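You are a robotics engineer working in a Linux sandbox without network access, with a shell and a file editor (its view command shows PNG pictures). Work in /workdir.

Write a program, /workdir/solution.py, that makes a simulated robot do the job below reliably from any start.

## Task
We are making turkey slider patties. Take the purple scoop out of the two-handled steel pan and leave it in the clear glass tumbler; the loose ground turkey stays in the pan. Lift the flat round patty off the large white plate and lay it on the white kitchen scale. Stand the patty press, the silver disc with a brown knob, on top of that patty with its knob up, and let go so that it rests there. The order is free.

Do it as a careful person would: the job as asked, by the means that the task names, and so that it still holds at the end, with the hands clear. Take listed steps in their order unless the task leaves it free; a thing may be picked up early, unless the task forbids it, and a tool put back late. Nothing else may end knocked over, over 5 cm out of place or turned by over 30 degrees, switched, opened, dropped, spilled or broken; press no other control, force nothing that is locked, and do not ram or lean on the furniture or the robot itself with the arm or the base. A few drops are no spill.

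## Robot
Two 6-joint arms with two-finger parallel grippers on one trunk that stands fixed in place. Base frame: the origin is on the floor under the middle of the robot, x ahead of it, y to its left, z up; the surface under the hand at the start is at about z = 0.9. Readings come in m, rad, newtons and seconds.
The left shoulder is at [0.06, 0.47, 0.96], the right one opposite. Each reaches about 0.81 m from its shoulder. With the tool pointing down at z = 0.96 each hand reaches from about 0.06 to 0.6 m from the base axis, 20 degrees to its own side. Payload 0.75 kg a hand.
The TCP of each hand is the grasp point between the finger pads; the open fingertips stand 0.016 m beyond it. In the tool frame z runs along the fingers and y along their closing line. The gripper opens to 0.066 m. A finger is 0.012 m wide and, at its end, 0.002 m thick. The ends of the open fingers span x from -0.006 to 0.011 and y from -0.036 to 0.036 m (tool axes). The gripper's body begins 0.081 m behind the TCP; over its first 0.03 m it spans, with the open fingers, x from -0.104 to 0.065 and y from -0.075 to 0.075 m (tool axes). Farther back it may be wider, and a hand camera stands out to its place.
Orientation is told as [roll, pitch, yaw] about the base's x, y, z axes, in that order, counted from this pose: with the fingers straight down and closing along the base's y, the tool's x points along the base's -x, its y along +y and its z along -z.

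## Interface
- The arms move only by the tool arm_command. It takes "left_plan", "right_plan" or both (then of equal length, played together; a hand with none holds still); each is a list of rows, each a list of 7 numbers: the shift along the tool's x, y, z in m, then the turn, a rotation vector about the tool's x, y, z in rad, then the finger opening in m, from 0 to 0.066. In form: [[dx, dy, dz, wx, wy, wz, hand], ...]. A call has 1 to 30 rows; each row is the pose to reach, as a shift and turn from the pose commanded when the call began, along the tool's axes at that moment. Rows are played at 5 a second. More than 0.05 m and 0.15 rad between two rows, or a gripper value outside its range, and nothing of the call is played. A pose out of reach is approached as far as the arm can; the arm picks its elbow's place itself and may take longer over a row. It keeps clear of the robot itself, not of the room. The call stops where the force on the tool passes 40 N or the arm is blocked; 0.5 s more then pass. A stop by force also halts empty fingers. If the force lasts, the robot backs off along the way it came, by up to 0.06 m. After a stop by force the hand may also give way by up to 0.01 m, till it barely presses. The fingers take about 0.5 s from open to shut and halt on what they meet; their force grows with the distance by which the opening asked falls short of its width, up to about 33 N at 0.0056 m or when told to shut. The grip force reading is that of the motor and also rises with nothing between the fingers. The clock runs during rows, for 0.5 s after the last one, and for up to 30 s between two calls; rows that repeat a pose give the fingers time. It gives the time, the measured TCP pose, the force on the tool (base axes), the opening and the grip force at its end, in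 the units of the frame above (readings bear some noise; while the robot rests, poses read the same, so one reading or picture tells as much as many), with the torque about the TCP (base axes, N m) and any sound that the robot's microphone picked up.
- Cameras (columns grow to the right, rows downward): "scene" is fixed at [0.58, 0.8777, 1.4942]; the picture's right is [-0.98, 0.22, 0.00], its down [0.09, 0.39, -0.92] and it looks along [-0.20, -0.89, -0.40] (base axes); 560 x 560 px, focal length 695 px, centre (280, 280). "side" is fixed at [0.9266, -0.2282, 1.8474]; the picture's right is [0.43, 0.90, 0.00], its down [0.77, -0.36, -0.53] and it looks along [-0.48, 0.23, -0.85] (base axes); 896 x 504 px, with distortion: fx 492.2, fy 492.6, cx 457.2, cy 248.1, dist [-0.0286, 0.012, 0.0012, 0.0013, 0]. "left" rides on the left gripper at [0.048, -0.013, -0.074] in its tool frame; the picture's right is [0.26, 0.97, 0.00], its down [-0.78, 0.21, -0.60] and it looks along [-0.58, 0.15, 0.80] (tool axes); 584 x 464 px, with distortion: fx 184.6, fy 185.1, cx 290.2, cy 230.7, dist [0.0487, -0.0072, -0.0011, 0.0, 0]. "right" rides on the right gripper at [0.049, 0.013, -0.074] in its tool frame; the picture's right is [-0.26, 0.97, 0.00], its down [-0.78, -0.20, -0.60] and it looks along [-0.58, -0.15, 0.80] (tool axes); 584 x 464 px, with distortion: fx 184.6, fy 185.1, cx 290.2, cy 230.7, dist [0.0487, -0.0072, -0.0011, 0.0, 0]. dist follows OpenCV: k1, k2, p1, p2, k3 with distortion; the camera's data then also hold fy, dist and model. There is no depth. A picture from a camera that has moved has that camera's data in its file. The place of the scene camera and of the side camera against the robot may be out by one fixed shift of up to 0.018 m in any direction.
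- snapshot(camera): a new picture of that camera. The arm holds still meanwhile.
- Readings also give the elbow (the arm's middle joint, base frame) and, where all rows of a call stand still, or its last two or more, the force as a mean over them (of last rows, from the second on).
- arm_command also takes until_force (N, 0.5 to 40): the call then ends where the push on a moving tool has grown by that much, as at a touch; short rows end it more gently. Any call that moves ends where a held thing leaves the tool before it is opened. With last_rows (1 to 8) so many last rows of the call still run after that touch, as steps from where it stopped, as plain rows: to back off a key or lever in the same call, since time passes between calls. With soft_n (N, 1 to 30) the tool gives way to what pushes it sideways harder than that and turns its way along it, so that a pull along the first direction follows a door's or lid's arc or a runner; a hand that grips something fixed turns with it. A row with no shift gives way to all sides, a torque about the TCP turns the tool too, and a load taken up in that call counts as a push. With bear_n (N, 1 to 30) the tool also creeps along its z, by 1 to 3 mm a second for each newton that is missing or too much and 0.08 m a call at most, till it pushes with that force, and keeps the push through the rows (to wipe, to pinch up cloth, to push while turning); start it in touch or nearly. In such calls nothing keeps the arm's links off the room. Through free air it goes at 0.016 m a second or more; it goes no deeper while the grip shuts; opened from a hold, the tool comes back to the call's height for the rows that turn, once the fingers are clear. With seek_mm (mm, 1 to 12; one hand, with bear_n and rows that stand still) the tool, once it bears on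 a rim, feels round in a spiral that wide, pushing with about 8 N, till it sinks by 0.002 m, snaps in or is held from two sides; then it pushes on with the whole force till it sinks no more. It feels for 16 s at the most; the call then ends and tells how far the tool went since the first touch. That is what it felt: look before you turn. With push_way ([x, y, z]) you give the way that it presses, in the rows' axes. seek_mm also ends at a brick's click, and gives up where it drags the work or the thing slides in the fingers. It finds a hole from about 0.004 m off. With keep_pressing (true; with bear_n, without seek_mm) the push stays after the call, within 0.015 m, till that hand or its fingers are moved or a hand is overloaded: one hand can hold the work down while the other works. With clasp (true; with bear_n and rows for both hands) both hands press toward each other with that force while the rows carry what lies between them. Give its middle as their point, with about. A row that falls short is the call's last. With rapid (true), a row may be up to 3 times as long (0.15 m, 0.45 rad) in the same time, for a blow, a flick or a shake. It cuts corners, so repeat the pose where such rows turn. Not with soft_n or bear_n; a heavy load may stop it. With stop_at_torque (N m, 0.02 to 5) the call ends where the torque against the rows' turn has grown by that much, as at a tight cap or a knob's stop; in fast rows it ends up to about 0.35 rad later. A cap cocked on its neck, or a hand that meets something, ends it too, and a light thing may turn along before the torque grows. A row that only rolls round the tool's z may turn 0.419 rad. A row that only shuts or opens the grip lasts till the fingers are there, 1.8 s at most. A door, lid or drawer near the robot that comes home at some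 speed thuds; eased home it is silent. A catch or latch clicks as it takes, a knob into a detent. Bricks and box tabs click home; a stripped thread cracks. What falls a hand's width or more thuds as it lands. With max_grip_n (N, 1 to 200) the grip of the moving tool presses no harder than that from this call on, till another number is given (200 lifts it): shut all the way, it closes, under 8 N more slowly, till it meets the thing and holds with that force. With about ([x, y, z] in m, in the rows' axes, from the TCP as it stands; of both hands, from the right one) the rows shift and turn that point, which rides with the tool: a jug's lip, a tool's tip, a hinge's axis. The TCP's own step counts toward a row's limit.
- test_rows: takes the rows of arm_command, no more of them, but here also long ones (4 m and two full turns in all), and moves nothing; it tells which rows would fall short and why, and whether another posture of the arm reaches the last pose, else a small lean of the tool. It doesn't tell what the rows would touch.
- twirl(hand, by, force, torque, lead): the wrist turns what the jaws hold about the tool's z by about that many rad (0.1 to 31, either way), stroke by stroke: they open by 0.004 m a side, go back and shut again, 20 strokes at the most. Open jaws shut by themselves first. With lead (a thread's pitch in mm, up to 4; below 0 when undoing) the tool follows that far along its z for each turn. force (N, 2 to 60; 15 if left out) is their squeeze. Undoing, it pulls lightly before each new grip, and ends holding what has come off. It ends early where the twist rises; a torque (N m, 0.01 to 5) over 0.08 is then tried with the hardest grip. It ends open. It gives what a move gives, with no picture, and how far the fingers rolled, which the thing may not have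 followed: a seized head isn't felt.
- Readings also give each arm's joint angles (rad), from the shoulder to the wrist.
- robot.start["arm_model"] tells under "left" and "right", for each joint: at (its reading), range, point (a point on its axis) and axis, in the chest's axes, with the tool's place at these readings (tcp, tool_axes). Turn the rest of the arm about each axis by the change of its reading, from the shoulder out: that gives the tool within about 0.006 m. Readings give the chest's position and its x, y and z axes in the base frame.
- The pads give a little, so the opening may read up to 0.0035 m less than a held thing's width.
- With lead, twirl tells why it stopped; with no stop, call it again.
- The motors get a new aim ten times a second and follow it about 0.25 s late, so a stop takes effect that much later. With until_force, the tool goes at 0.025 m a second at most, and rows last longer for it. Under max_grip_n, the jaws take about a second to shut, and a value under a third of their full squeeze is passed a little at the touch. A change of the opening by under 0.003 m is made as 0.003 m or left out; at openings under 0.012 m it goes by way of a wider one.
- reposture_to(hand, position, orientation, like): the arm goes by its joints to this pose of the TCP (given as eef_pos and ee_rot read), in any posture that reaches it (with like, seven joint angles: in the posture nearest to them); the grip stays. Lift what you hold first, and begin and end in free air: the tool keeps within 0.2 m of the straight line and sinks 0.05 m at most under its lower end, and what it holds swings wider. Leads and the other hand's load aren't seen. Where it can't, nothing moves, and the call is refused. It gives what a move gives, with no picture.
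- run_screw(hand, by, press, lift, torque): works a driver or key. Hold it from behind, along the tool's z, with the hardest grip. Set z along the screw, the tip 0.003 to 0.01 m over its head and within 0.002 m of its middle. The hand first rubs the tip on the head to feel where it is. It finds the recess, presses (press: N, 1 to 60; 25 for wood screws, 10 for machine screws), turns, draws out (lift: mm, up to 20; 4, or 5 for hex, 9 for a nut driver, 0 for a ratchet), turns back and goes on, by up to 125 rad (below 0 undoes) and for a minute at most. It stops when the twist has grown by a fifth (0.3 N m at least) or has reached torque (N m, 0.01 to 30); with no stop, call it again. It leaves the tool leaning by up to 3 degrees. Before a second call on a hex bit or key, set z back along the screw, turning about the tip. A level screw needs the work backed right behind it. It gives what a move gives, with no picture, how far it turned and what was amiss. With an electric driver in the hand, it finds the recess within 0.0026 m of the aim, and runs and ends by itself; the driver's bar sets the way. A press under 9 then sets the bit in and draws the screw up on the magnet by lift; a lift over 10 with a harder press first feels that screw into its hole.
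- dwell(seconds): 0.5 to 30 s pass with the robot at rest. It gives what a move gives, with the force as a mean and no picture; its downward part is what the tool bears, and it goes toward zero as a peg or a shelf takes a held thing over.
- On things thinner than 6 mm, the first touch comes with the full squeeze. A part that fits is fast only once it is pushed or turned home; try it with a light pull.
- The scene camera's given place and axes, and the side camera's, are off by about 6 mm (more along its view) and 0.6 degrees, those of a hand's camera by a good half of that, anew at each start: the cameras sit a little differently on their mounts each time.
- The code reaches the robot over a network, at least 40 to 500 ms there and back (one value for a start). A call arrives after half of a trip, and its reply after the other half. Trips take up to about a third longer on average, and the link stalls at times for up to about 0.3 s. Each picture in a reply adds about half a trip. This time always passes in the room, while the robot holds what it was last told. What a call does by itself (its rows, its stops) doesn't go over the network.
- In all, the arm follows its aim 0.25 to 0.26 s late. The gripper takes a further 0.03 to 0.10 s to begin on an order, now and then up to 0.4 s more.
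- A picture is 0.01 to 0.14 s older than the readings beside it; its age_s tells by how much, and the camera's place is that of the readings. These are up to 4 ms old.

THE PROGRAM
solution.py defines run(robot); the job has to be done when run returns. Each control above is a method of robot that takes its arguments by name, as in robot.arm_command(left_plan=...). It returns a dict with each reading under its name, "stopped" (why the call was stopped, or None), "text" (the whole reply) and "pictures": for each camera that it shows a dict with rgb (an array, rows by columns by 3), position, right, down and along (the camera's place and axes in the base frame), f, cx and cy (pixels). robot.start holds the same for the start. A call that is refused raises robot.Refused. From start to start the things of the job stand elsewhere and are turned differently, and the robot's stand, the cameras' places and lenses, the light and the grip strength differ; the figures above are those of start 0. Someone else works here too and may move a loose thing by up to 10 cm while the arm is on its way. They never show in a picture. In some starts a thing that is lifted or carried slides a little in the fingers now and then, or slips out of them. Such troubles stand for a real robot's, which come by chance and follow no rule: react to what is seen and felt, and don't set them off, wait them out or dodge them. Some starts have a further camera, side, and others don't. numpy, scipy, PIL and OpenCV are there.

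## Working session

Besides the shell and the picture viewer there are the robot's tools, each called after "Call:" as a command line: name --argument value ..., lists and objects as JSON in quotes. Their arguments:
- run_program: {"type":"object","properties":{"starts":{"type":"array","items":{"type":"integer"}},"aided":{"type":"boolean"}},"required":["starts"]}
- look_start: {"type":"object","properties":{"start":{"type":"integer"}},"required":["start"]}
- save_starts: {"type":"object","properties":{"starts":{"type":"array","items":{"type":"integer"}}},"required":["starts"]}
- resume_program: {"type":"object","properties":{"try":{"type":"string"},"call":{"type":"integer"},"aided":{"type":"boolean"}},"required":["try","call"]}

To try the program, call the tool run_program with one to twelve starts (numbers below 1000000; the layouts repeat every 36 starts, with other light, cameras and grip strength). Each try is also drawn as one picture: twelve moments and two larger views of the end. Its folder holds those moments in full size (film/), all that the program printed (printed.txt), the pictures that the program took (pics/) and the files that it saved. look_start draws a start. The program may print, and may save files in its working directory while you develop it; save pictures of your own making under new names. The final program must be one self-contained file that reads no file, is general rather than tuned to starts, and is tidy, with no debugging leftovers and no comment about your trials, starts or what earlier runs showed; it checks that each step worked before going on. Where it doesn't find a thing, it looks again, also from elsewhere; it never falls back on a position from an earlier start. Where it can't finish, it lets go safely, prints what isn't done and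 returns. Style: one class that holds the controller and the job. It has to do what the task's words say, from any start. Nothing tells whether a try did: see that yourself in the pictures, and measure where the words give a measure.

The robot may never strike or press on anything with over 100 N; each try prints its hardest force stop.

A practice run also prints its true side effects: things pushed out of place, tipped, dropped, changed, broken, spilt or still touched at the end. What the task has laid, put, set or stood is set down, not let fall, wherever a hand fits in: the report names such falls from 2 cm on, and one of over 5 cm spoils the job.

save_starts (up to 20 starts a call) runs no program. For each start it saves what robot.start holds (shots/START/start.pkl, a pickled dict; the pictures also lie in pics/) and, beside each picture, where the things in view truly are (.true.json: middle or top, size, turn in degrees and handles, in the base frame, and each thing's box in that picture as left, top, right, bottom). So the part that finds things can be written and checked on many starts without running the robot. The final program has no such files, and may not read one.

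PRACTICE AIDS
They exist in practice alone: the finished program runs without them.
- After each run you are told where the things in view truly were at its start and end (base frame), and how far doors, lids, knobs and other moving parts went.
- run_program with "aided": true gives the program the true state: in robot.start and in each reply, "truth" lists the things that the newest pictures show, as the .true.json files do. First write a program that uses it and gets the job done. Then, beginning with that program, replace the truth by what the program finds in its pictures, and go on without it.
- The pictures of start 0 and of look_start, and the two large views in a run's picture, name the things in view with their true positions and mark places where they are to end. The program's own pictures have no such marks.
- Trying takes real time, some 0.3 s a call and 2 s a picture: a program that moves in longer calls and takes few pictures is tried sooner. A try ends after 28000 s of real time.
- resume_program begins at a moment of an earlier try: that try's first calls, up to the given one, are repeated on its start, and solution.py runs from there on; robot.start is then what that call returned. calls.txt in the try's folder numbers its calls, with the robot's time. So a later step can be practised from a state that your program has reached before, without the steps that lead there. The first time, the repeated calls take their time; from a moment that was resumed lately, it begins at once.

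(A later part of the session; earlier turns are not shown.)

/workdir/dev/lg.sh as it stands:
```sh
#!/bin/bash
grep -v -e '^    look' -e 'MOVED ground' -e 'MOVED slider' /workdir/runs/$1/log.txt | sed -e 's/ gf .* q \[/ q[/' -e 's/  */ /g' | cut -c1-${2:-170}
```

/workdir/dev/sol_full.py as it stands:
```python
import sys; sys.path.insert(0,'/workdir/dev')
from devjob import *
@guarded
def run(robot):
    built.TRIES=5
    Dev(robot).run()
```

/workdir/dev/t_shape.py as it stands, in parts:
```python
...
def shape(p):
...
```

Call:
run_program --starts '[120,121,122,123,124,125,126,127,128,129,130,131]'

```text
start 120: the program ran to its end; ended at 392 s after 183 calls; force stops 0; side effects: none; picture: runs/039_start120/film.png
truly, at the start (base frame, m): purple portion scoop middle [0.654, -0.123, 0.984], turned 45.0 degrees; tumbler middle [0.461, 0.122, 0.946], turned -101.0 degrees; turkey patty middle [0.45, -0.38, 0.915]; kitchen scale pan top [0.37, -0.112, 0.918], turned 0.0 degrees; patty press middle [0.298, 0.102, 0.937], turned 6.0 degrees; kitchen scale middle [0.37, -0.13, 0.909], turned 0.0 degrees; kitchen scale tare button middle [0.425, -0.216, 0.919], slid to -0.0 (shut 0.0, open 0.002); white patty plate middle [0.45, -0.38, 0.912], turned -90.0 degrees
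truly, at the end (base frame, m): purple portion scoop middle [0.399, 0.077, 0.976], turned 74.0 degrees; tumbler middle [0.406, 0.101, 0.946], turned -97.0 degrees; turkey patty middle [0.369, -0.11, 0.926]; kitchen scale pan top [0.37, -0.112, 0.918], turned 0.0 degrees; patty press middle [0.367, -0.113, 0.972], turned -12.0 degrees; white patty plate middle [0.45, -0.38, 0.912], turned -90.0 degrees
truly, parts that move: kitchen scale tare button slides from 0 (shut) to 2 (open) mm: -0 at the start, -0 to -0 on the way, -0 at the end
Done.

start 121: the program ran to its end; ended at 409 s after 183 calls; force stops 0; side effects: none; picture: runs/039_start121/film.png
truly, at the start (base frame, m): purple portion scoop middle [0.654, -0.123, 0.984], turned 45.0 degrees; tumbler middle [0.449, 0.149, 0.946], turned -65.0 degrees; turkey patty middle [0.45, -0.38, 0.915]; kitchen scale pan top [0.37, -0.112, 0.918], turned 0.0 degrees; patty press middle [0.299, 0.175, 0.937], turned -20.0 degrees; kitchen scale middle [0.37, -0.13, 0.909], turned 0.0 degrees; kitchen scale tare button middle [0.425, -0.216, 0.919], slid to -0.0 (shut 0.0, open 0.002); white patty plate middle [0.45, -0.38, 0.912], turned -90.0 degrees
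truly, at the end (base frame, m): purple portion scoop middle [0.448, 0.124, 0.976], turned 89.0 degrees; tumbler middle [0.449, 0.149, 0.946], turned -65.0 degrees; turkey patty middle [0.373, -0.109, 0.926]; kitchen scale pan top [0.37, -0.112, 0.918], turned 0.0 degrees; patty press middle [0.375, -0.114, 0.972], turned -65.0 degrees; white patty plate middle [0.45, -0.38, 0.912], turned -90.0 degrees
truly, parts that move: kitchen scale tare button slides from 0 (shut) to 2 (open) mm: -0 at the start, -0 to -0 on the way, -0 at the end
Done.

start 122: the program ran to its end; ended at 416 s after 184 calls; force stops 0; side effects: none; picture: runs/039_start122/film.png
truly, at the start (base frame, m): purple portion scoop middle [0.654, -0.023, 0.984], turned 45.0 degrees; tumbler middle [0.465, 0.282, 0.946], turned 145.0 degrees; turkey patty middle [0.45, -0.28, 0.915]; kitchen scale pan top [0.37, -0.012, 0.918], turned 0.0 degrees; patty press middle [0.298, 0.207, 0.937], turned 0.0 degrees; white patty plate middle [0.45, -0.28, 0.912], turned -90.0 degrees; kitchen scale tare button middle [0.425, -0.116, 0.919], slid to -0.0 (shut 0.0, open 0.002)
truly, at the end (base frame, m): purple portion scoop middle [0.424, 0.21, 0.976], turned 59.0 degrees; tumbler middle [0.437, 0.23, 0.946], turned 145.0 degrees; turkey patty middle [0.371, -0.007, 0.926]; kitchen scale pan top [0.37, -0.012, 0.918], turned 0.0 degrees; patty press middle [0.367, -0.009, 0.973], turned -9.0 degrees; white patty plate middle [0.45, -0.28, 0.912], turned -90.0 degrees
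truly, parts that move: kitchen scale tare button slides from 0 (shut) to 2 (open) mm: -0 at the start, -0 to -0 on the way, -0 at the end
Done.

start 123: the program ran to its end; ended at 371 s after 185 calls; force stops 0; side effects: none; picture: runs/039_start123/film.png
truly, at the start (base frame, m): purple portion scoop middle [0.654, -0.023, 0.984], turned 45.0 degrees; tumbler middle [0.473, 0.294, 0.946], turned -20.0 degrees; turkey patty middle [0.45, -0.28, 0.915]; kitchen scale pan top [0.37, -0.012, 0.918], turned 0.0 degrees; patty press middle [0.33, 0.235, 0.937], turned 54.0 degrees; kitchen scale middle [0.37, -0.03, 0.909], turned 0.0 degrees; kitchen scale tare button middle [0.425, -0.116, 0.919], slid to -0.0 (shut 0.0, open 0.002); white patty plate middle [0.45, -0.28, 0.912], turned -90.0 degrees
truly, at the end (base frame, m): purple portion scoop middle [0.483, 0.305, 0.985], turned -133.0 degrees; tumbler middle [0.473, 0.294, 0.946], turned -20.0 degrees; turkey patty middle [0.373, -0.011, 0.926]; kitchen scale pan top [0.37, -0.012, 0.918], turned 0.0 degrees; patty press middle [0.371, -0.008, 0.973], turned 39.0 degrees; white patty plate middle [0.45, -0.28, 0.912], turned -90.0 degrees
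truly, parts that move: kitchen scale tare button slides from 0 (shut) to 2 (open) mm: -0 at the start, -0 to -0 on the way, -0 at the end
Done.

start 124: the program ran to its end; ended at 430 s after 222 calls; force stops 0; side effects: none; picture: runs/039_start124/film.png
truly, at the start (base frame, m): purple portion scoop middle [0.654, -0.023, 0.984], turned 45.0 degrees; tumbler middle [0.467, 0.223, 0.946], turned -18.0 degrees; turkey patty middle [0.45, -0.28, 0.915]; kitchen scale pan top [0.37, -0.012, 0.918], turned 0.0 degrees; patty press middle [0.291, 0.245, 0.937], turned -159.0 degrees; kitchen scale middle [0.37, -0.03, 0.909], turned 0.0 degrees; kitchen scale tare button middle [0.425, -0.116, 0.919], slid to -0.0 (shut 0.0, open 0.002); white patty plate middle [0.45, -0.28, 0.912], turned -90.0 degrees
truly, at the end (base frame, m): purple portion scoop middle [0.46, 0.199, 0.976], turned 74.0 degrees; tumbler middle [0.467, 0.223, 0.946], turned -18.0 degrees; turkey patty middle [0.37, -0.008, 0.926]; kitchen scale pan top [0.37, -0.012, 0.918], turned 0.0 degrees; patty press middle [0.369, -0.012, 0.972], turned -178.0 degrees; white patty plate middle [0.45, -0.28, 0.912], turned -90.0 degrees
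truly, parts that move: kitchen scale tare button slides from 0 (shut) to 2 (open) mm: -0 at the start, -0 to -0 on the way, -0 at the end
lay_patty: the patty is not in the right hand
stand_press: the press is no longer where it was
Done.

start 125: the program ran to its end; ended at 416 s after 185 calls; force stops 0; side effects: none; picture: runs/039_start125/film.png
truly, at the start (base frame, m): purple portion scoop middle [0.654, -0.073, 0.984], turned 45.0 degrees; tumbler middle [0.45, 0.126, 0.946], turned -53.0 degrees; turkey patty middle [0.45, -0.33, 0.915]; kitchen scale pan top [0.37, -0.062, 0.918], turned 0.0 degrees; patty press middle [0.31, 0.185, 0.937], turned 145.0 degrees; kitchen scale tare button middle [0.425, -0.166, 0.919], slid to -0.0 (shut 0.0, open 0.002); kitchen scale middle [0.37, -0.08, 0.909], turned 0.0 degrees; white patty plate middle [0.45, -0.33, 0.912], turned -90.0 degrees
truly, at the end (base frame, m): purple portion scoop middle [0.51, 0.148, 0.976], turned 76.0 degrees; tumbler middle [0.516, 0.172, 0.946], turned -53.0 degrees; turkey patty middle [0.372, -0.061, 0.926]; kitchen scale pan top [0.37, -0.062, 0.918], turned 0.0 degrees; patty press middle [0.371, -0.062, 0.973], turned 133.0 degrees; white patty plate middle [0.45, -0.33, 0.912], turned -90.0 degrees
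truly, parts that move: kitchen scale tare button slides from 0 (shut) to 2 (open) mm: -0 at the start, -0 to -0 on the way, -0 at the end
Done.

start 126: the program ran to its end; ended at 346 s after 176 calls; force stops 0; side effects: none; picture: runs/039_start126/film.png
truly, at the start (base frame, m): purple portion scoop middle [0.654, -0.123, 0.984], turned 45.0 degrees; tumbler middle [0.496, 0.168, 0.946], turned -174.0 degrees; turkey patty middle [0.45, -0.38, 0.915]; kitchen scale pan top [0.37, -0.112, 0.918], turned 0.0 degrees; patty press middle [0.326, 0.081, 0.937], turned 72.0 degrees; kitchen scale middle [0.37, -0.13, 0.909], turned 0.0 degrees; kitchen scale tare button middle [0.425, -0.216, 0.919], slid to -0.0 (shut 0.0, open 0.002); white patty plate middle [0.45, -0.38, 0.912], turned -90.0 degrees
truly, at the end (base frame, m): purple portion scoop middle [0.488, 0.144, 0.976], turned 72.0 degrees; tumbler middle [0.496, 0.168, 0.946], turned -174.0 degrees; turkey patty middle [0.372, -0.112, 0.926]; kitchen scale pan top [0.37, -0.112, 0.918], turned 0.0 degrees; patty press middle [0.371, -0.108, 0.973], turned 56.0 degrees; white patty plate middle [0.45, -0.38, 0.912], turned -90.0 degrees
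truly, parts that move: kitchen scale tare button slides from 0 (shut) to 2 (open) mm: -0 at the start, -0 to -0 on the way, -0 at the end
Done.

start 127: the program ran to its end; ended at 457 s after 201 calls; force stops 0; side effects: none; picture: runs/039_start127/film.png
truly, at the start (base frame, m): purple portion scoop middle [0.654, -0.023, 0.984], turned 45.0 degrees; tumbler middle [0.513, 0.26, 0.946], turned 0.0 degrees; turkey patty middle [0.45, -0.28, 0.915]; kitchen scale pan top [0.37, -0.012, 0.918], turned 0.0 degrees; patty press middle [0.285, 0.165, 0.937], turned 107.0 degrees; kitchen scale middle [0.37, -0.03, 0.909], turned 0.0 degrees; kitchen scale tare button middle [0.425, -0.116, 0.919], slid to -0.0 (shut 0.0, open 0.002); white patty plate middle [0.45, -0.28, 0.912], turned -90.0 degrees
truly, at the end (base frame, m): purple portion scoop middle [0.524, 0.238, 0.976], turned 112.0 degrees; tumbler middle [0.513, 0.26, 0.946], turned 0.0 degrees; turkey patty middle [0.374, -0.008, 0.926]; kitchen scale pan top [0.37, -0.012, 0.918], turned 0.0 degrees; patty press middle [0.368, -0.009, 0.972], turned 104.0 degrees; white patty plate middle [0.45, -0.28, 0.912], turned -90.0 degrees
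truly, parts that move: kitchen scale tare button slides from 0 (shut) to 2 (open) mm: -0 at the start, -0 to -0 on the way, -0 at the end
Done.

start 128: the program ran to its end; ended at 396 s after 176 calls; force stops 0; side effects: none; picture: runs/039_start128/film.png
truly, at the start (base frame, m): purple portion scoop middle [0.654, -0.123, 0.984], turned 45.0 degrees; tumbler middle [0.534, 0.174, 0.946], turned -25.0 degrees; turkey patty middle [0.45, -0.38, 0.915]; kitchen scale pan top [0.37, -0.112, 0.918], turned 0.0 degrees; patty press middle [0.299, 0.115, 0.937], turned 85.0 degrees; kitchen scale middle [0.37, -0.13, 0.909], turned 0.0 degrees; kitchen scale tare button middle [0.425, -0.216, 0.919], slid to -0.0 (shut 0.0, open 0.002); white patty plate middle [0.45, -0.38, 0.912], turned -90.0 degrees
truly, at the end (base frame, m): purple portion scoop middle [0.527, 0.15, 0.976], turned 73.0 degrees; tumbler middle [0.534, 0.174, 0.946], turned -25.0 degrees; turkey patty middle [0.373, -0.11, 0.926]; kitchen scale pan top [0.37, -0.112, 0.918], turned 0.0 degrees; patty press middle [0.37, -0.112, 0.972], turned 67.0 degrees; white patty plate middle [0.45, -0.38, 0.912], turned -90.0 degrees
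truly, parts that move: kitchen scale tare button slides from 0 (shut) to 2 (open) mm: -0 at the start, -0 to -0 on the way, -0 at the end
Done.

start 129: the program ran to its end; ended at 350 s after 174 calls; force stops 0; side effects: none; picture: runs/039_start129/film.png
truly, at the start (base frame, m): purple portion scoop middle [0.654, -0.023, 0.984], turned 45.0 degrees; tumbler middle [0.486, 0.149, 0.946], turned -159.0 degrees; turkey patty middle [0.45, -0.28, 0.915]; kitchen scale pan top [0.37, -0.012, 0.918], turned 0.0 degrees; patty press middle [0.334, 0.236, 0.937], turned 102.0 degrees; kitchen scale middle [0.37, -0.03, 0.909], turned 0.0 degrees; kitchen scale tare button middle [0.425, -0.116, 0.919], slid to -0.0 (shut 0.0, open 0.002); white patty plate middle [0.45, -0.28, 0.912], turned -90.0 degrees
truly, at the end (base frame, m): purple portion scoop middle [0.478, 0.125, 0.976], turned 75.0 degrees; tumbler middle [0.486, 0.149, 0.946], turned -159.0 degrees; turkey patty middle [0.375, -0.011, 0.927]; kitchen scale pan top [0.37, -0.012, 0.918], turned 0.0 degrees; patty press middle [0.37, -0.011, 0.973], turned 85.0 degrees; white patty plate middle [0.45, -0.28, 0.912], turned -90.0 degrees
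truly, parts that move: kitchen scale tare button slides from 0 (shut) to 2 (open) mm: -0 at the start, -0 to -0 on the way, -0 at the end
Done.

start 130: the program ran to its end; ended at 343 s after 180 calls; force stops 0; side effects: none; picture: runs/039_start130/film.png
truly, at the start (base frame, m): purple portion scoop middle [0.654, -0.323, 0.984], turned 45.0 degrees; tumbler middle [0.474, -0.07, 0.946], turned -48.0 degrees; turkey patty middle [0.45, -0.58, 0.915]; kitchen scale pan top [0.37, -0.312, 0.918], turned 0.0 degrees; patty press middle [0.32, -0.029, 0.937], turned -106.0 degrees; kitchen scale middle [0.37, -0.33, 0.909], turned 0.0 degrees; kitchen scale tare button middle [0.425, -0.416, 0.919], slid to -0.0 (shut 0.0, open 0.002); white patty plate middle [0.45, -0.58, 0.912], turned -90.0 degrees
truly, at the end (base frame, m): purple portion scoop middle [0.456, -0.088, 0.976], turned 40.0 degrees; tumbler middle [0.474, -0.07, 0.946], turned -48.0 degrees; turkey patty middle [0.37, -0.312, 0.926]; kitchen scale pan top [0.37, -0.312, 0.918], turned 0.0 degrees; patty press middle [0.369, -0.312, 0.973], turned -135.0 degrees; white patty plate middle [0.45, -0.58, 0.912], turned -90.0 degrees; kitchen scale tare button middle [0.425, -0.416, 0.919], slid to -0.0 (shut 0.0, open 0.002); kitchen scale middle [0.37, -0.33, 0.909], turned 0.0 degrees
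truly, parts that move: kitchen scale tare button slides from 0 (shut) to 2 (open) mm: -0 at the start, -0 to -0 on the way, -0 at the end
Done.

start 131: the program ran to its end; ended at 346 s after 175 calls; force stops 0; side effects: none; picture: runs/039_start131/film.png
truly, at the start (base frame, m): purple portion scoop middle [0.704, -0.173, 0.984], turned 45.0 degrees; tumbler middle [0.501, 0.074, 0.946], turned 91.0 degrees; turkey patty middle [0.5, -0.43, 0.915]; kitchen scale pan top [0.42, -0.162, 0.918], turned 0.0 degrees; patty press middle [0.334, 0.096, 0.937], turned -172.0 degrees; kitchen scale middle [0.42, -0.18, 0.909], turned 0.0 degrees; kitchen scale tare button middle [0.475, -0.266, 0.919], slid to -0.0 (shut 0.0, open 0.002); white patty plate middle [0.5, -0.43, 0.912], turned -90.0 degrees
truly, at the end (base frame, m): purple portion scoop middle [0.495, 0.05, 0.976], turned 76.0 degrees; tumbler middle [0.501, 0.074, 0.946], turned 91.0 degrees; turkey patty middle [0.422, -0.162, 0.926]; kitchen scale pan top [0.42, -0.162, 0.918], turned 0.0 degrees; patty press middle [0.423, -0.166, 0.973], turned 162.0 degrees; white patty plate middle [0.5, -0.43, 0.912], turned -90.0 degrees; kitchen scale tare button middle [0.475, -0.266, 0.919], slid to -0.0 (shut 0.0, open 0.002)
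truly, parts that move: kitchen scale tare button slides from 0 (shut) to 2 (open) mm: -0 at the start, -0 to -0 on the way, -0 at the end
Done.
```

```bash
cd /workdir; cat > dev/ends.py <<'E'
import sys,glob,cv2,numpy as np
ims=[]
for d in sorted(glob.glob(f'runs/{sys.argv[1]}_*')):
    f=sorted(glob.glob(d+'/film/*.png'))[-1]; im=cv2.imread(f); h,w=im.shape[:2]
    im=cv2.resize(im[int(h*.28):int(h*.88),int(w*.15):int(w*.85)],(350,300),interpolation=cv2.INTER_CUBIC); cv2.putText(im,d.split('start')[1],(4,18),0,0.6,(0,255,0),2); ims.append(im)
while len(ims)%4: ims.append(ims[0]*0)
cv2.imwrite('pics/ends.png',np.vstack([np.hstack(ims[i:i+4]) for i in range(0,len(ims),4)]))
E
python dev/ends.py 039; cmp solution.py dev/built.py && cp solution.py dev/good_039.py
```

```text
(no output)
```

View /workdir/pics/ends.png

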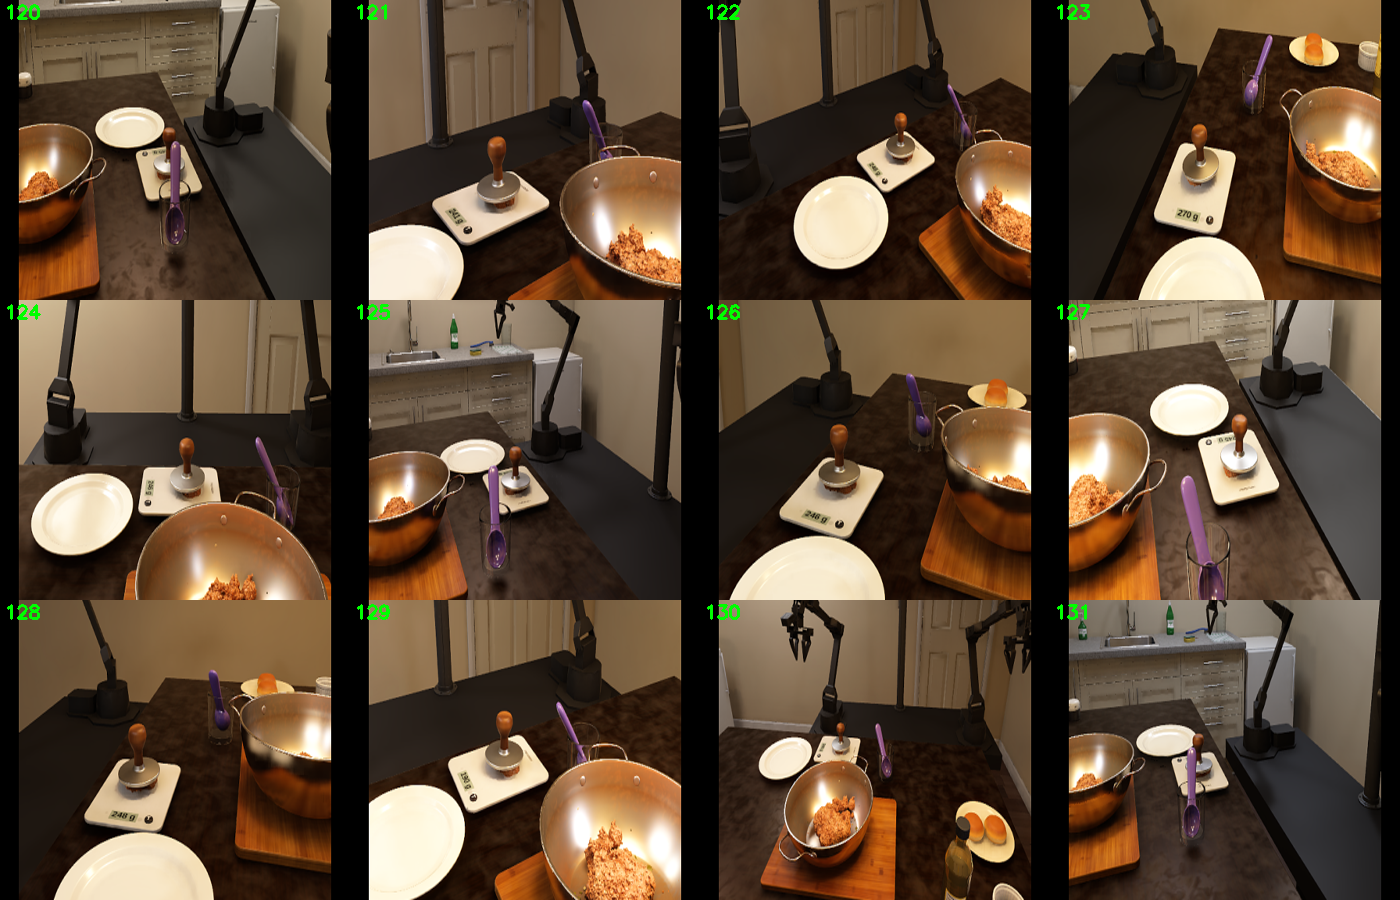

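View /workdir/runs/039_start125/film.png

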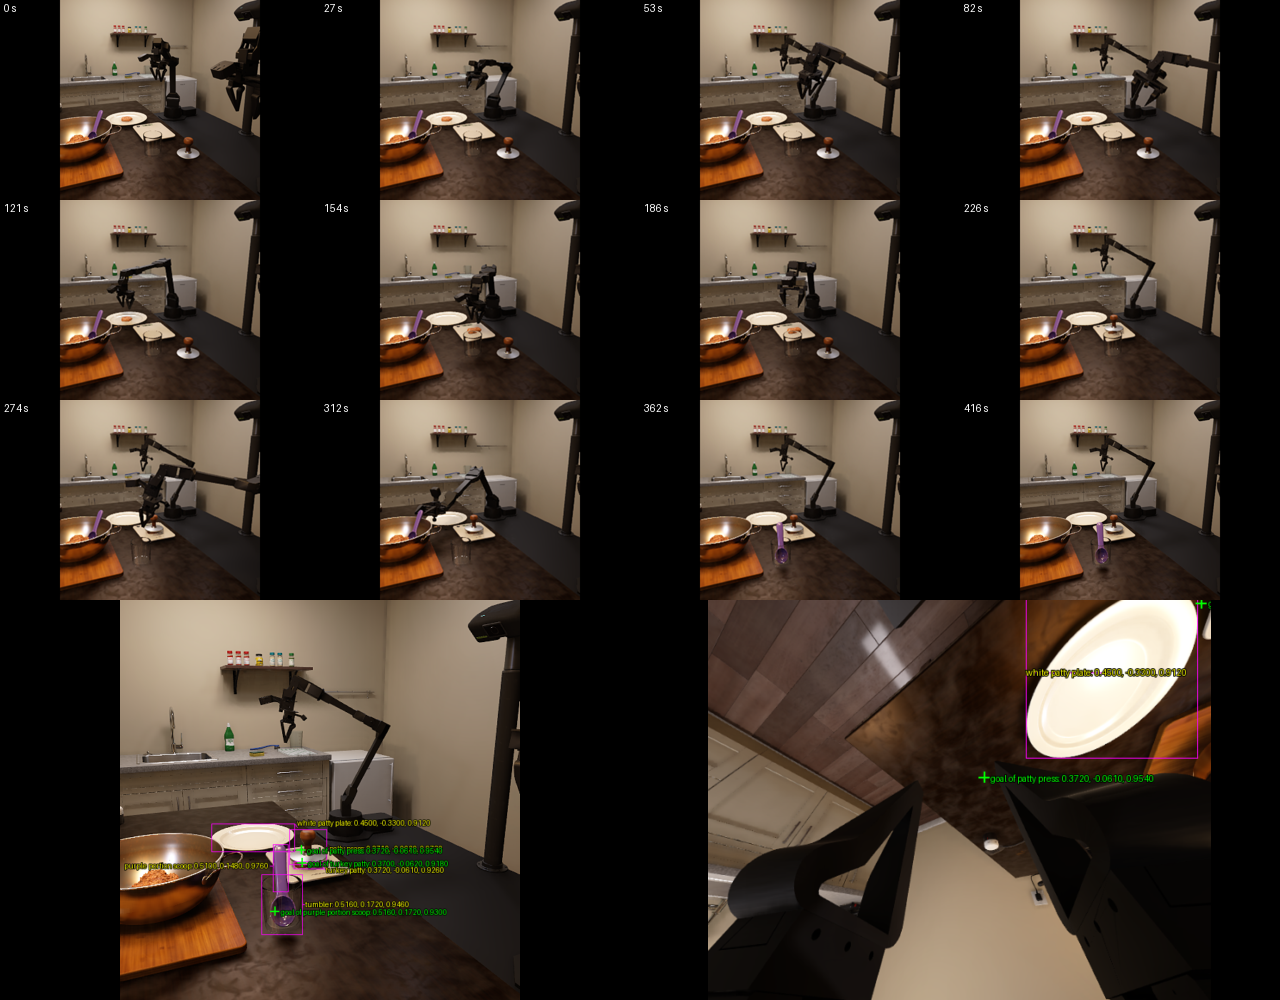

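Call:
run_program --starts '[132,133,134,135,136,137,138,139,140,141,142,143]'

```text
start 132: the program ran to its end; ended at 349 s after 174 calls; force stops 0; side effects: none; picture: runs/040_start132/film.png
truly, at the start (base frame, m): purple portion scoop middle [0.704, -0.173, 0.984], turned 45.0 degrees; tumbler middle [0.492, 0.016, 0.946], turned 18.0 degrees; turkey patty middle [0.5, -0.43, 0.915]; kitchen scale pan top [0.42, -0.162, 0.918], turned 0.0 degrees; patty press middle [0.347, 0.126, 0.937], turned 118.0 degrees; kitchen scale middle [0.42, -0.18, 0.909], turned 0.0 degrees; kitchen scale tare button middle [0.475, -0.266, 0.919], slid to -0.0 (shut 0.0, open 0.002); white patty plate middle [0.5, -0.43, 0.912], turned -90.0 degrees
truly, at the end (base frame, m): purple portion scoop middle [0.48, -0.006, 0.976], turned 62.0 degrees; tumbler middle [0.492, 0.016, 0.946], turned 18.0 degrees; turkey patty middle [0.421, -0.16, 0.926]; kitchen scale pan top [0.42, -0.162, 0.918], turned 0.0 degrees; patty press middle [0.422, -0.165, 0.972], turned 117.0 degrees; white patty plate middle [0.5, -0.43, 0.912], turned -90.0 degrees
truly, parts that move: kitchen scale tare button slides from 0 (shut) to 2 (open) mm: -0 at the start, -0 to -0 on the way, -0 at the end
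Done.

start 133: the program ran to its end; ended at 354 s after 174 calls; force stops 0; side effects: none; picture: runs/040_start133/film.png
truly, at the start (base frame, m): purple portion scoop middle [0.654, -0.023, 0.984], turned 45.0 degrees; tumbler middle [0.445, 0.162, 0.946], turned -48.0 degrees; turkey patty middle [0.45, -0.28, 0.915]; kitchen scale pan top [0.37, -0.012, 0.918], turned 0.0 degrees; patty press middle [0.291, 0.23, 0.937], turned 167.0 degrees; kitchen scale middle [0.37, -0.03, 0.909], turned 0.0 degrees; kitchen scale tare button middle [0.425, -0.116, 0.919], slid to -0.0 (shut 0.0, open 0.002); white patty plate middle [0.45, -0.28, 0.912], turned -90.0 degrees
truly, at the end (base frame, m): purple portion scoop middle [0.431, 0.141, 0.976], turned 59.0 degrees; tumbler middle [0.445, 0.162, 0.946], turned -48.0 degrees; turkey patty middle [0.374, -0.013, 0.926]; kitchen scale pan top [0.37, -0.012, 0.918], turned 0.0 degrees; patty press middle [0.37, -0.011, 0.973], turned 155.0 degrees; white patty plate middle [0.45, -0.28, 0.912], turned -90.0 degrees
truly, parts that move: kitchen scale tare button slides from 0 (shut) to 2 (open) mm: -0 at the start, -0 to -0 on the way, -0 at the end
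Done.

start 134: the program ran to its end; ended at 408 s after 183 calls; force stops 0; side effects: none; picture: runs/040_start134/film.png
truly, at the start (base frame, m): purple portion scoop middle [0.654, -0.023, 0.984], turned 45.0 degrees; tumbler middle [0.431, 0.154, 0.946], turned -110.0 degrees; turkey patty middle [0.45, -0.28, 0.915]; kitchen scale pan top [0.37, -0.012, 0.918], turned 0.0 degrees; patty press middle [0.31, 0.183, 0.937], turned 87.0 degrees; kitchen scale middle [0.37, -0.03, 0.909], turned 0.0 degrees; kitchen scale tare button middle [0.425, -0.116, 0.919], slid to -0.0 (shut 0.0, open 0.002); white patty plate middle [0.45, -0.28, 0.912], turned -90.0 degrees
truly, at the end (base frame, m): purple portion scoop middle [0.495, 0.176, 0.976], turned 73.0 degrees; tumbler middle [0.502, 0.2, 0.946], turned -110.0 degrees; turkey patty middle [0.374, -0.01, 0.926]; kitchen scale pan top [0.37, -0.012, 0.918], turned 0.0 degrees; patty press middle [0.371, -0.011, 0.973], turned 79.0 degrees; white patty plate middle [0.45, -0.28, 0.912], turned -90.0 degrees
truly, parts that move: kitchen scale tare button slides from 0 (shut) to 2 (open) mm: -0 at the start, -0 to -0 on the way, -0 at the end
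Done.

start 135: the program ran to its end; ended at 390 s after 183 calls; force stops 0; side effects: none; picture: runs/040_start135/film.png
truly, at the start (base frame, m): purple portion scoop middle [0.704, -0.173, 0.984], turned 45.0 degrees; tumbler middle [0.435, 0.008, 0.946], turned -52.0 degrees; turkey patty middle [0.5, -0.43, 0.915]; kitchen scale pan top [0.42, -0.162, 0.918], turned 0.0 degrees; patty press middle [0.404, 0.149, 0.937], turned -28.0 degrees; kitchen scale middle [0.42, -0.18, 0.909], turned 0.0 degrees; kitchen scale tare button middle [0.475, -0.266, 0.919], slid to -0.0 (shut 0.0, open 0.002); white patty plate middle [0.5, -0.43, 0.912], turned -90.0 degrees
truly, at the end (base frame, m): purple portion scoop middle [0.428, -0.016, 0.976], turned 74.0 degrees; tumbler middle [0.435, 0.008, 0.946], turned -52.0 degrees; turkey patty middle [0.423, -0.161, 0.926]; kitchen scale pan top [0.42, -0.162, 0.918], turned 0.0 degrees; patty press middle [0.422, -0.161, 0.973], turned -2.0 degrees; white patty plate middle [0.5, -0.43, 0.912], turned -90.0 degrees
truly, parts that move: kitchen scale tare button slides from 0 (shut) to 2 (open) mm: -0 at the start, -0 to -0 on the way, -0 at the end
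Done.

start 136: the program ran to its end; ended at 617 s after 277 calls; force stops 0; side effects: none; picture: runs/040_start136/film.png
truly, at the start (base frame, m): purple portion scoop middle [0.654, 0.027, 0.984], turned 45.0 degrees; tumbler middle [0.441, 0.325, 0.946], turned 61.0 degrees; turkey patty middle [0.45, -0.23, 0.915]; kitchen scale pan top [0.37, 0.038, 0.918], turned 0.0 degrees; patty press middle [0.303, 0.308, 0.937], turned -90.0 degrees; kitchen scale middle [0.37, 0.02, 0.909], turned 0.0 degrees; kitchen scale tare button middle [0.425, -0.066, 0.919], slid to -0.0 (shut 0.0, open 0.002); white patty plate middle [0.45, -0.23, 0.912], turned -90.0 degrees
truly, at the end (base frame, m): purple portion scoop middle [0.448, 0.339, 0.985], turned -124.0 degrees; tumbler middle [0.441, 0.325, 0.946], turned 61.0 degrees; turkey patty middle [0.371, 0.039, 0.927]; kitchen scale pan top [0.37, 0.038, 0.918], turned 0.0 degrees; patty press middle [0.371, 0.041, 0.973], turned -110.0 degrees
truly, parts that move: kitchen scale tare button slides from 0 (shut) to 2 (open) mm: -0 at the start, -0 to -0 on the way, -0 at the end
move_scoop: the tumbler is no longer where it was
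move_scoop: the tumbler is no longer where it was
move_scoop: the tumbler is no longer where it was
move_scoop: the tumbler is no longer where it was
move_scoop: the tumbler is no longer where it was
move_scoop: the tumbler is no longer where it was
put_back: the left arm has no clear way
Done.

start 137: the program ran to its end; ended at 412 s after 190 calls; force stops 0; side effects: none; picture: runs/040_start137/film.png
truly, at the start (base frame, m): purple portion scoop middle [0.654, -0.023, 0.984], turned 45.0 degrees; tumbler middle [0.487, 0.246, 0.946], turned 69.0 degrees; turkey patty middle [0.45, -0.28, 0.915]; kitchen scale pan top [0.37, -0.012, 0.918], turned 0.0 degrees; patty press middle [0.288, 0.286, 0.937], turned -172.0 degrees; kitchen scale middle [0.37, -0.03, 0.909], turned 0.0 degrees; kitchen scale tare button middle [0.425, -0.116, 0.919], slid to -0.0 (shut 0.0, open 0.002); white patty plate middle [0.45, -0.28, 0.912], turned -90.0 degrees
truly, at the end (base frame, m): purple portion scoop middle [0.467, 0.231, 0.976], turned 37.0 degrees; tumbler middle [0.487, 0.246, 0.946], turned 69.0 degrees; turkey patty middle [0.372, -0.009, 0.926]; kitchen scale pan top [0.37, -0.012, 0.918], turned 0.0 degrees; patty press middle [0.369, -0.009, 0.973], turned 176.0 degrees; white patty plate middle [0.45, -0.28, 0.912], turned -90.0 degrees
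truly, parts that move: kitchen scale tare button slides from 0 (shut) to 2 (open) mm: -0 at the start, -0 to -0 on the way, -0 at the end
Done.

start 138: the program ran to its end; ended at 327 s after 173 calls; force stops 0; side effects: none; picture: runs/040_start138/film.png
truly, at the start (base frame, m): purple portion scoop middle [0.654, 0.027, 0.984], turned 45.0 degrees; tumbler middle [0.496, 0.299, 0.946], turned -9.0 degrees; turkey patty middle [0.45, -0.23, 0.915]; kitchen scale pan top [0.37, 0.038, 0.918], turned 0.0 degrees; patty press middle [0.296, 0.251, 0.937], turned 6.0 degrees; kitchen scale middle [0.37, 0.02, 0.909], turned 0.0 degrees; kitchen scale tare button middle [0.425, -0.066, 0.919], slid to -0.0 (shut 0.0, open 0.002); white patty plate middle [0.45, -0.23, 0.912], turned -90.0 degrees
truly, at the end (base frame, m): purple portion scoop middle [0.512, 0.28, 0.976], turned 130.0 degrees; tumbler middle [0.496, 0.299, 0.946], turned -9.0 degrees; turkey patty middle [0.372, 0.041, 0.926]; kitchen scale pan top [0.37, 0.038, 0.918], turned 0.0 degrees; patty press middle [0.372, 0.045, 0.974], turned -5.0 degrees
truly, parts that move: kitchen scale tare button slides from 0 (shut) to 2 (open) mm: -0 at the start, -0 to -0 on the way, -0 at the end
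Done.

start 139: the program ran to its end; ended at 402 s after 174 calls; force stops 0; side effects: none; picture: runs/040_start139/film.png
truly, at the start (base frame, m): purple portion scoop middle [0.654, -0.123, 0.984], turned 45.0 degrees; tumbler middle [0.478, 0.135, 0.946], turned 164.0 degrees; turkey patty middle [0.45, -0.38, 0.915]; kitchen scale pan top [0.37, -0.112, 0.918], turned 0.0 degrees; patty press middle [0.32, 0.092, 0.937], turned -174.0 degrees; kitchen scale middle [0.37, -0.13, 0.909], turned 0.0 degrees; kitchen scale tare button middle [0.425, -0.216, 0.919], slid to -0.0 (shut 0.0, open 0.002); white patty plate middle [0.45, -0.38, 0.912], turned -90.0 degrees
truly, at the end (base frame, m): purple portion scoop middle [0.465, 0.114, 0.976], turned 60.0 degrees; tumbler middle [0.478, 0.135, 0.946], turned 164.0 degrees; turkey patty middle [0.371, -0.109, 0.926]; kitchen scale pan top [0.37, -0.112, 0.918], turned 0.0 degrees; patty press middle [0.369, -0.108, 0.973], turned 170.0 degrees; white patty plate middle [0.45, -0.38, 0.912], turned -90.0 degrees
truly, parts that move: kitchen scale tare button slides from 0 (shut) to 2 (open) mm: -0 at the start, -0 to -0 on the way, -0 at the end
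Done.

start 140: the program ran to its end; ended at 518 s after 239 calls; force stops 0; side effects: none; picture: runs/040_start140/film.png
truly, at the start (base frame, m): purple portion scoop middle [0.704, -0.173, 0.984], turned 45.0 degrees; tumbler middle [0.522, 0.121, 0.946], turned 63.0 degrees; turkey patty middle [0.5, -0.43, 0.915]; kitchen scale pan top [0.42, -0.162, 0.918], turned 0.0 degrees; patty press middle [0.395, 0.0, 0.937], turned -100.0 degrees; kitchen scale middle [0.42, -0.18, 0.909], turned 0.0 degrees; kitchen scale tare button middle [0.475, -0.266, 0.919], slid to -0.0 (shut 0.0, open 0.002); white patty plate middle [0.5, -0.43, 0.912], turned -90.0 degrees
truly, at the end (base frame, m): purple portion scoop middle [0.515, 0.097, 0.976], turned 75.0 degrees; tumbler middle [0.522, 0.121, 0.946], turned 63.0 degrees; turkey patty middle [0.423, -0.16, 0.927]; kitchen scale pan top [0.42, -0.162, 0.918], turned 0.0 degrees; patty press middle [0.422, -0.159, 0.973], turned -101.0 degrees; white patty plate middle [0.5, -0.43, 0.912], turned -90.0 degrees; kitchen scale tare button middle [0.475, -0.266, 0.919], slid to -0.0 (shut 0.0, open 0.002)
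truly, parts that move: kitchen scale tare button slides from 0 (shut) to 2 (open) mm: -0 at the start, -0 to -0 on the way, -0 at the end
stand_press: the press is not in the right hand
move_scoop: the scoop is not in the right hand
Done.

start 141: the program ran to its end; ended at 400 s after 176 calls; force stops 0; side effects: none; picture: runs/040_start141/film.png
truly, at the start (base frame, m): purple portion scoop middle [0.654, -0.023, 0.984], turned 45.0 degrees; tumbler middle [0.463, 0.199, 0.946], turned -114.0 degrees; turkey patty middle [0.45, -0.28, 0.915]; kitchen scale pan top [0.37, -0.012, 0.918], turned 0.0 degrees; patty press middle [0.284, 0.188, 0.937], turned 81.0 degrees; kitchen scale tare button middle [0.425, -0.116, 0.919], slid to -0.0 (shut 0.0, open 0.002); kitchen scale middle [0.37, -0.03, 0.909], turned 0.0 degrees; white patty plate middle [0.45, -0.28, 0.912], turned -90.0 degrees
truly, at the end (base frame, m): purple portion scoop middle [0.444, 0.183, 0.976], turned 43.0 degrees; tumbler middle [0.463, 0.199, 0.946], turned -114.0 degrees; turkey patty middle [0.372, -0.009, 0.926]; kitchen scale pan top [0.37, -0.012, 0.918], turned 0.0 degrees; patty press middle [0.372, -0.008, 0.973], turned 75.0 degrees; white patty plate middle [0.45, -0.28, 0.912], turned -90.0 degrees
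truly, parts that move: kitchen scale tare button slides from 0 (shut) to 2 (open) mm: -0 at the start, -0 to -0 on the way, -0 at the end
Done.

start 142: the program ran to its end; ended at 390 s after 182 calls; force stops 0; side effects: none; picture: runs/040_start142/film.png
truly, at the start (base frame, m): purple portion scoop middle [0.704, -0.173, 0.984], turned 45.0 degrees; tumbler middle [0.513, 0.141, 0.946], turned 90.0 degrees; turkey patty middle [0.5, -0.43, 0.915]; kitchen scale pan top [0.42, -0.162, 0.918], turned 0.0 degrees; patty press middle [0.354, 0.08, 0.937], turned -81.0 degrees; kitchen scale middle [0.42, -0.18, 0.909], turned 0.0 degrees; kitchen scale tare button middle [0.475, -0.266, 0.919], slid to -0.0 (shut 0.0, open 0.002); white patty plate middle [0.5, -0.43, 0.912], turned -90.0 degrees
truly, at the end (base frame, m): purple portion scoop middle [0.558, 0.101, 0.976], turned 32.0 degrees; tumbler middle [0.578, 0.114, 0.946], turned 98.0 degrees; turkey patty middle [0.423, -0.161, 0.926]; kitchen scale pan top [0.42, -0.162, 0.918], turned 0.0 degrees; patty press middle [0.424, -0.16, 0.973], turned -103.0 degrees; white patty plate middle [0.5, -0.43, 0.912], turned -90.0 degrees
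truly, parts that move: kitchen scale tare button slides from 0 (shut) to 2 (open) mm: -0 at the start, -0 to -0 on the way, -0 at the end
Done.

start 143: the program ran to its end; ended at 349 s after 174 calls; force stops 0; side effects: none; picture: runs/040_start143/film.png
truly, at the start (base frame, m): purple portion scoop middle [0.654, -0.123, 0.984], turned 45.0 degrees; tumbler middle [0.43, 0.049, 0.946], turned -71.0 degrees; turkey patty middle [0.45, -0.38, 0.915]; kitchen scale pan top [0.37, -0.112, 0.918], turned 0.0 degrees; patty press middle [0.329, 0.182, 0.937], turned 35.0 degrees; kitchen scale middle [0.37, -0.13, 0.909], turned 0.0 degrees; kitchen scale tare button middle [0.425, -0.216, 0.919], slid to -0.0 (shut 0.0, open 0.002); white patty plate middle [0.45, -0.38, 0.912], turned -90.0 degrees
truly, at the end (base frame, m): purple portion scoop middle [0.417, 0.028, 0.976], turned 56.0 degrees; tumbler middle [0.43, 0.049, 0.946], turned -71.0 degrees; turkey patty middle [0.372, -0.107, 0.926]; kitchen scale pan top [0.37, -0.112, 0.918], turned 0.0 degrees; patty press middle [0.366, -0.107, 0.972], turned -3.0 degrees; white patty plate middle [0.45, -0.38, 0.912], turned -90.0 degrees
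truly, parts that move: kitchen scale tare button slides from 0 (shut) to 2 (open) mm: -0 at the start, -0 to -0 on the way, -0 at the end
Done.
```

```bash
cd /workdir; cp dev/sol_full.py solution.py; sed -i 's/built.TRIES=5/built.TRIES=2/' solution.py; ls runs/040_start136/pics | grep png | sed -n '55,80p' | tr '\n' ' '
```

```text
170_scene.png 171_side.png 174_right.png 176_right.png 178_right.png 179_scene.png 180_side.png 184_right.png 187_right.png 189_right.png 190_scene.png 191_side.png 194_right.png 196_right.png 198_right.png 199_scene.png 200_side.png 204_right.png 207_right.png 209_right.png 210_scene.png 211_side.png 214_right.png 216_right.png 218_right.png 219_scene.png 
```

Call:
run_program --starts '[136]' --aided true

```text
start 136: the program ran to its end; ended at 440 s after 201 calls; force stops 0; side effects: none; picture: runs/041_start136/film.png
truly, at the start (base frame, m): purple portion scoop middle [0.654, 0.027, 0.984], turned 45.0 degrees; tumbler middle [0.441, 0.325, 0.946], turned 61.0 degrees; turkey patty middle [0.45, -0.23, 0.915]; kitchen scale pan top [0.37, 0.038, 0.918], turned 0.0 degrees; patty press middle [0.303, 0.308, 0.937], turned -90.0 degrees; kitchen scale middle [0.37, 0.02, 0.909], turned 0.0 degrees; kitchen scale tare button middle [0.425, -0.066, 0.919], slid to -0.0 (shut 0.0, open 0.002); white patty plate middle [0.45, -0.23, 0.912], turned -90.0 degrees
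truly, at the end (base frame, m): purple portion scoop middle [0.457, 0.307, 0.976], turned 135.0 degrees; tumbler middle [0.441, 0.325, 0.946], turned 62.0 degrees; turkey patty middle [0.375, 0.038, 0.926]; kitchen scale pan top [0.37, 0.038, 0.918], turned 0.0 degrees; patty press middle [0.374, 0.04, 0.974], turned -110.0 degrees
truly, parts that move: kitchen scale tare button slides from 0 (shut) to 2 (open) mm: -0 at the start, -0 to -0 on the way, -0 at the end
```

```bash
cd /workdir; cp dev/good_039.py solution.py; dev/lg.sh 041_start136 200 | sed -n '/STEP move_scoop/,$p' | grep -E "spot|move_scoop|look|travel" | cut -c1-130 | head -40; python - <<'E'
import cv2,numpy as np
ims=[]
for n in '174_right 176_right 178_right 179_scene 180_side'.split():
    im=cv2.imread(f'runs/040_start136/pics/{n}.png'); h,w=im.shape[:2]; ims.append(cv2.resize(im,(int(w*400/h),400)))
r1=np.hstack(ims[:3]); r2=np.hstack(ims[3:]); r2=np.hstack([r2,np.zeros((400,r1.shape[1]-r2.shape[1],3),np.uint8)])
cv2.imwrite('pics/sn.png',np.vstack([r1,r2]))
E
```

```text
STEP move_scoop
 spot tumbler n=5 half 0.12 -> [0.4449 0.324 0.9468] z[0. 0. 1.] miss [0.3 2.6 0. ] (0.1s)
 spot scoop n=5 half 0.12 -> [0.6594 0.0237 0.9865] z[ 0.43 0.43 -0.8 ] miss [ 1.3 -0. 1.9] (0.9s)
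 travel l t=279.7 [0.59 0.022 1.048] err [ 1.2 -0.2 -0.1] [ 0.3 -0.2 -0.1] gap 0.0499 q[ 0.84 0.62 1.28 -2.1 0.43 -1.67]
 travel l t=295.5 [0.447 0.3047 1.1538] err [-0.2 1.8 0.1] [-0.1 0.1 0.6] gap 0.0125 q[ 0.69 -0.32 2.01 -1.15 0.69 -2.1 ]
 spot tumbler n=5 half 0.12 -> None (0.1s)
move_scoop: the tumbler is no longer where it was
MARK mark_07_move_scoop.pkl 142 t 315.8
STEP move_scoop
 spot tumbler n=5 half 0.12 -> [0.4439 0.322 0.9468] z[0. 0. 1.] miss [-0.8 0.5 0. ] (0.1s)
 travel l t=337.4 [0.4606 0.3129 1.1503] err [ 0.3 -1.5 -1.4] [-0.2 0.4 0.1] gap 0.0121 q[ 0.66 -0.25 1.87 -0.95 0.82 -2.13]
 spot tumbler n=5 half 0.12 -> None (0.1s)
move_scoop: the tumbler is no longer where it was
 travel l t=357.4 [0.4545 0.3181 1.1689] err [-180.7 312. 2.1] [-30.8 19.6 56.1] gap 0.0121 q[ 0.66 -0.29 1.87 -0.95 0.82 -2.14]
 spot press n=3 half 0.12 -> [0.3793 0.0341 0.9733] z[0. 0. 1.] miss [ 1.2 -2.2 -1.5] (1.1s)
MARK mark_10_move_scoop.pkl 172 t 387.4
STEP move_scoop
 spot tumbler n=5 half 0.12 -> [0.4439 0.323 0.9468] z[0. 0. 1.] miss [-1.1 1.7 0. ] (0.1s)
 spot scoop n=5 half 0.12 -> [0.4612 0.3014 0.9796] z[-0.42 0.42 -0.81] miss [-0.4 -1.2 3. ] (0.6s)
 spot scoop n=5 half 0.12 -> [0.4617 0.3021 0.9795] z[-0.42 0.42 -0.8 ] miss [-0.2 -0.3 2.8] (0.7s)
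```

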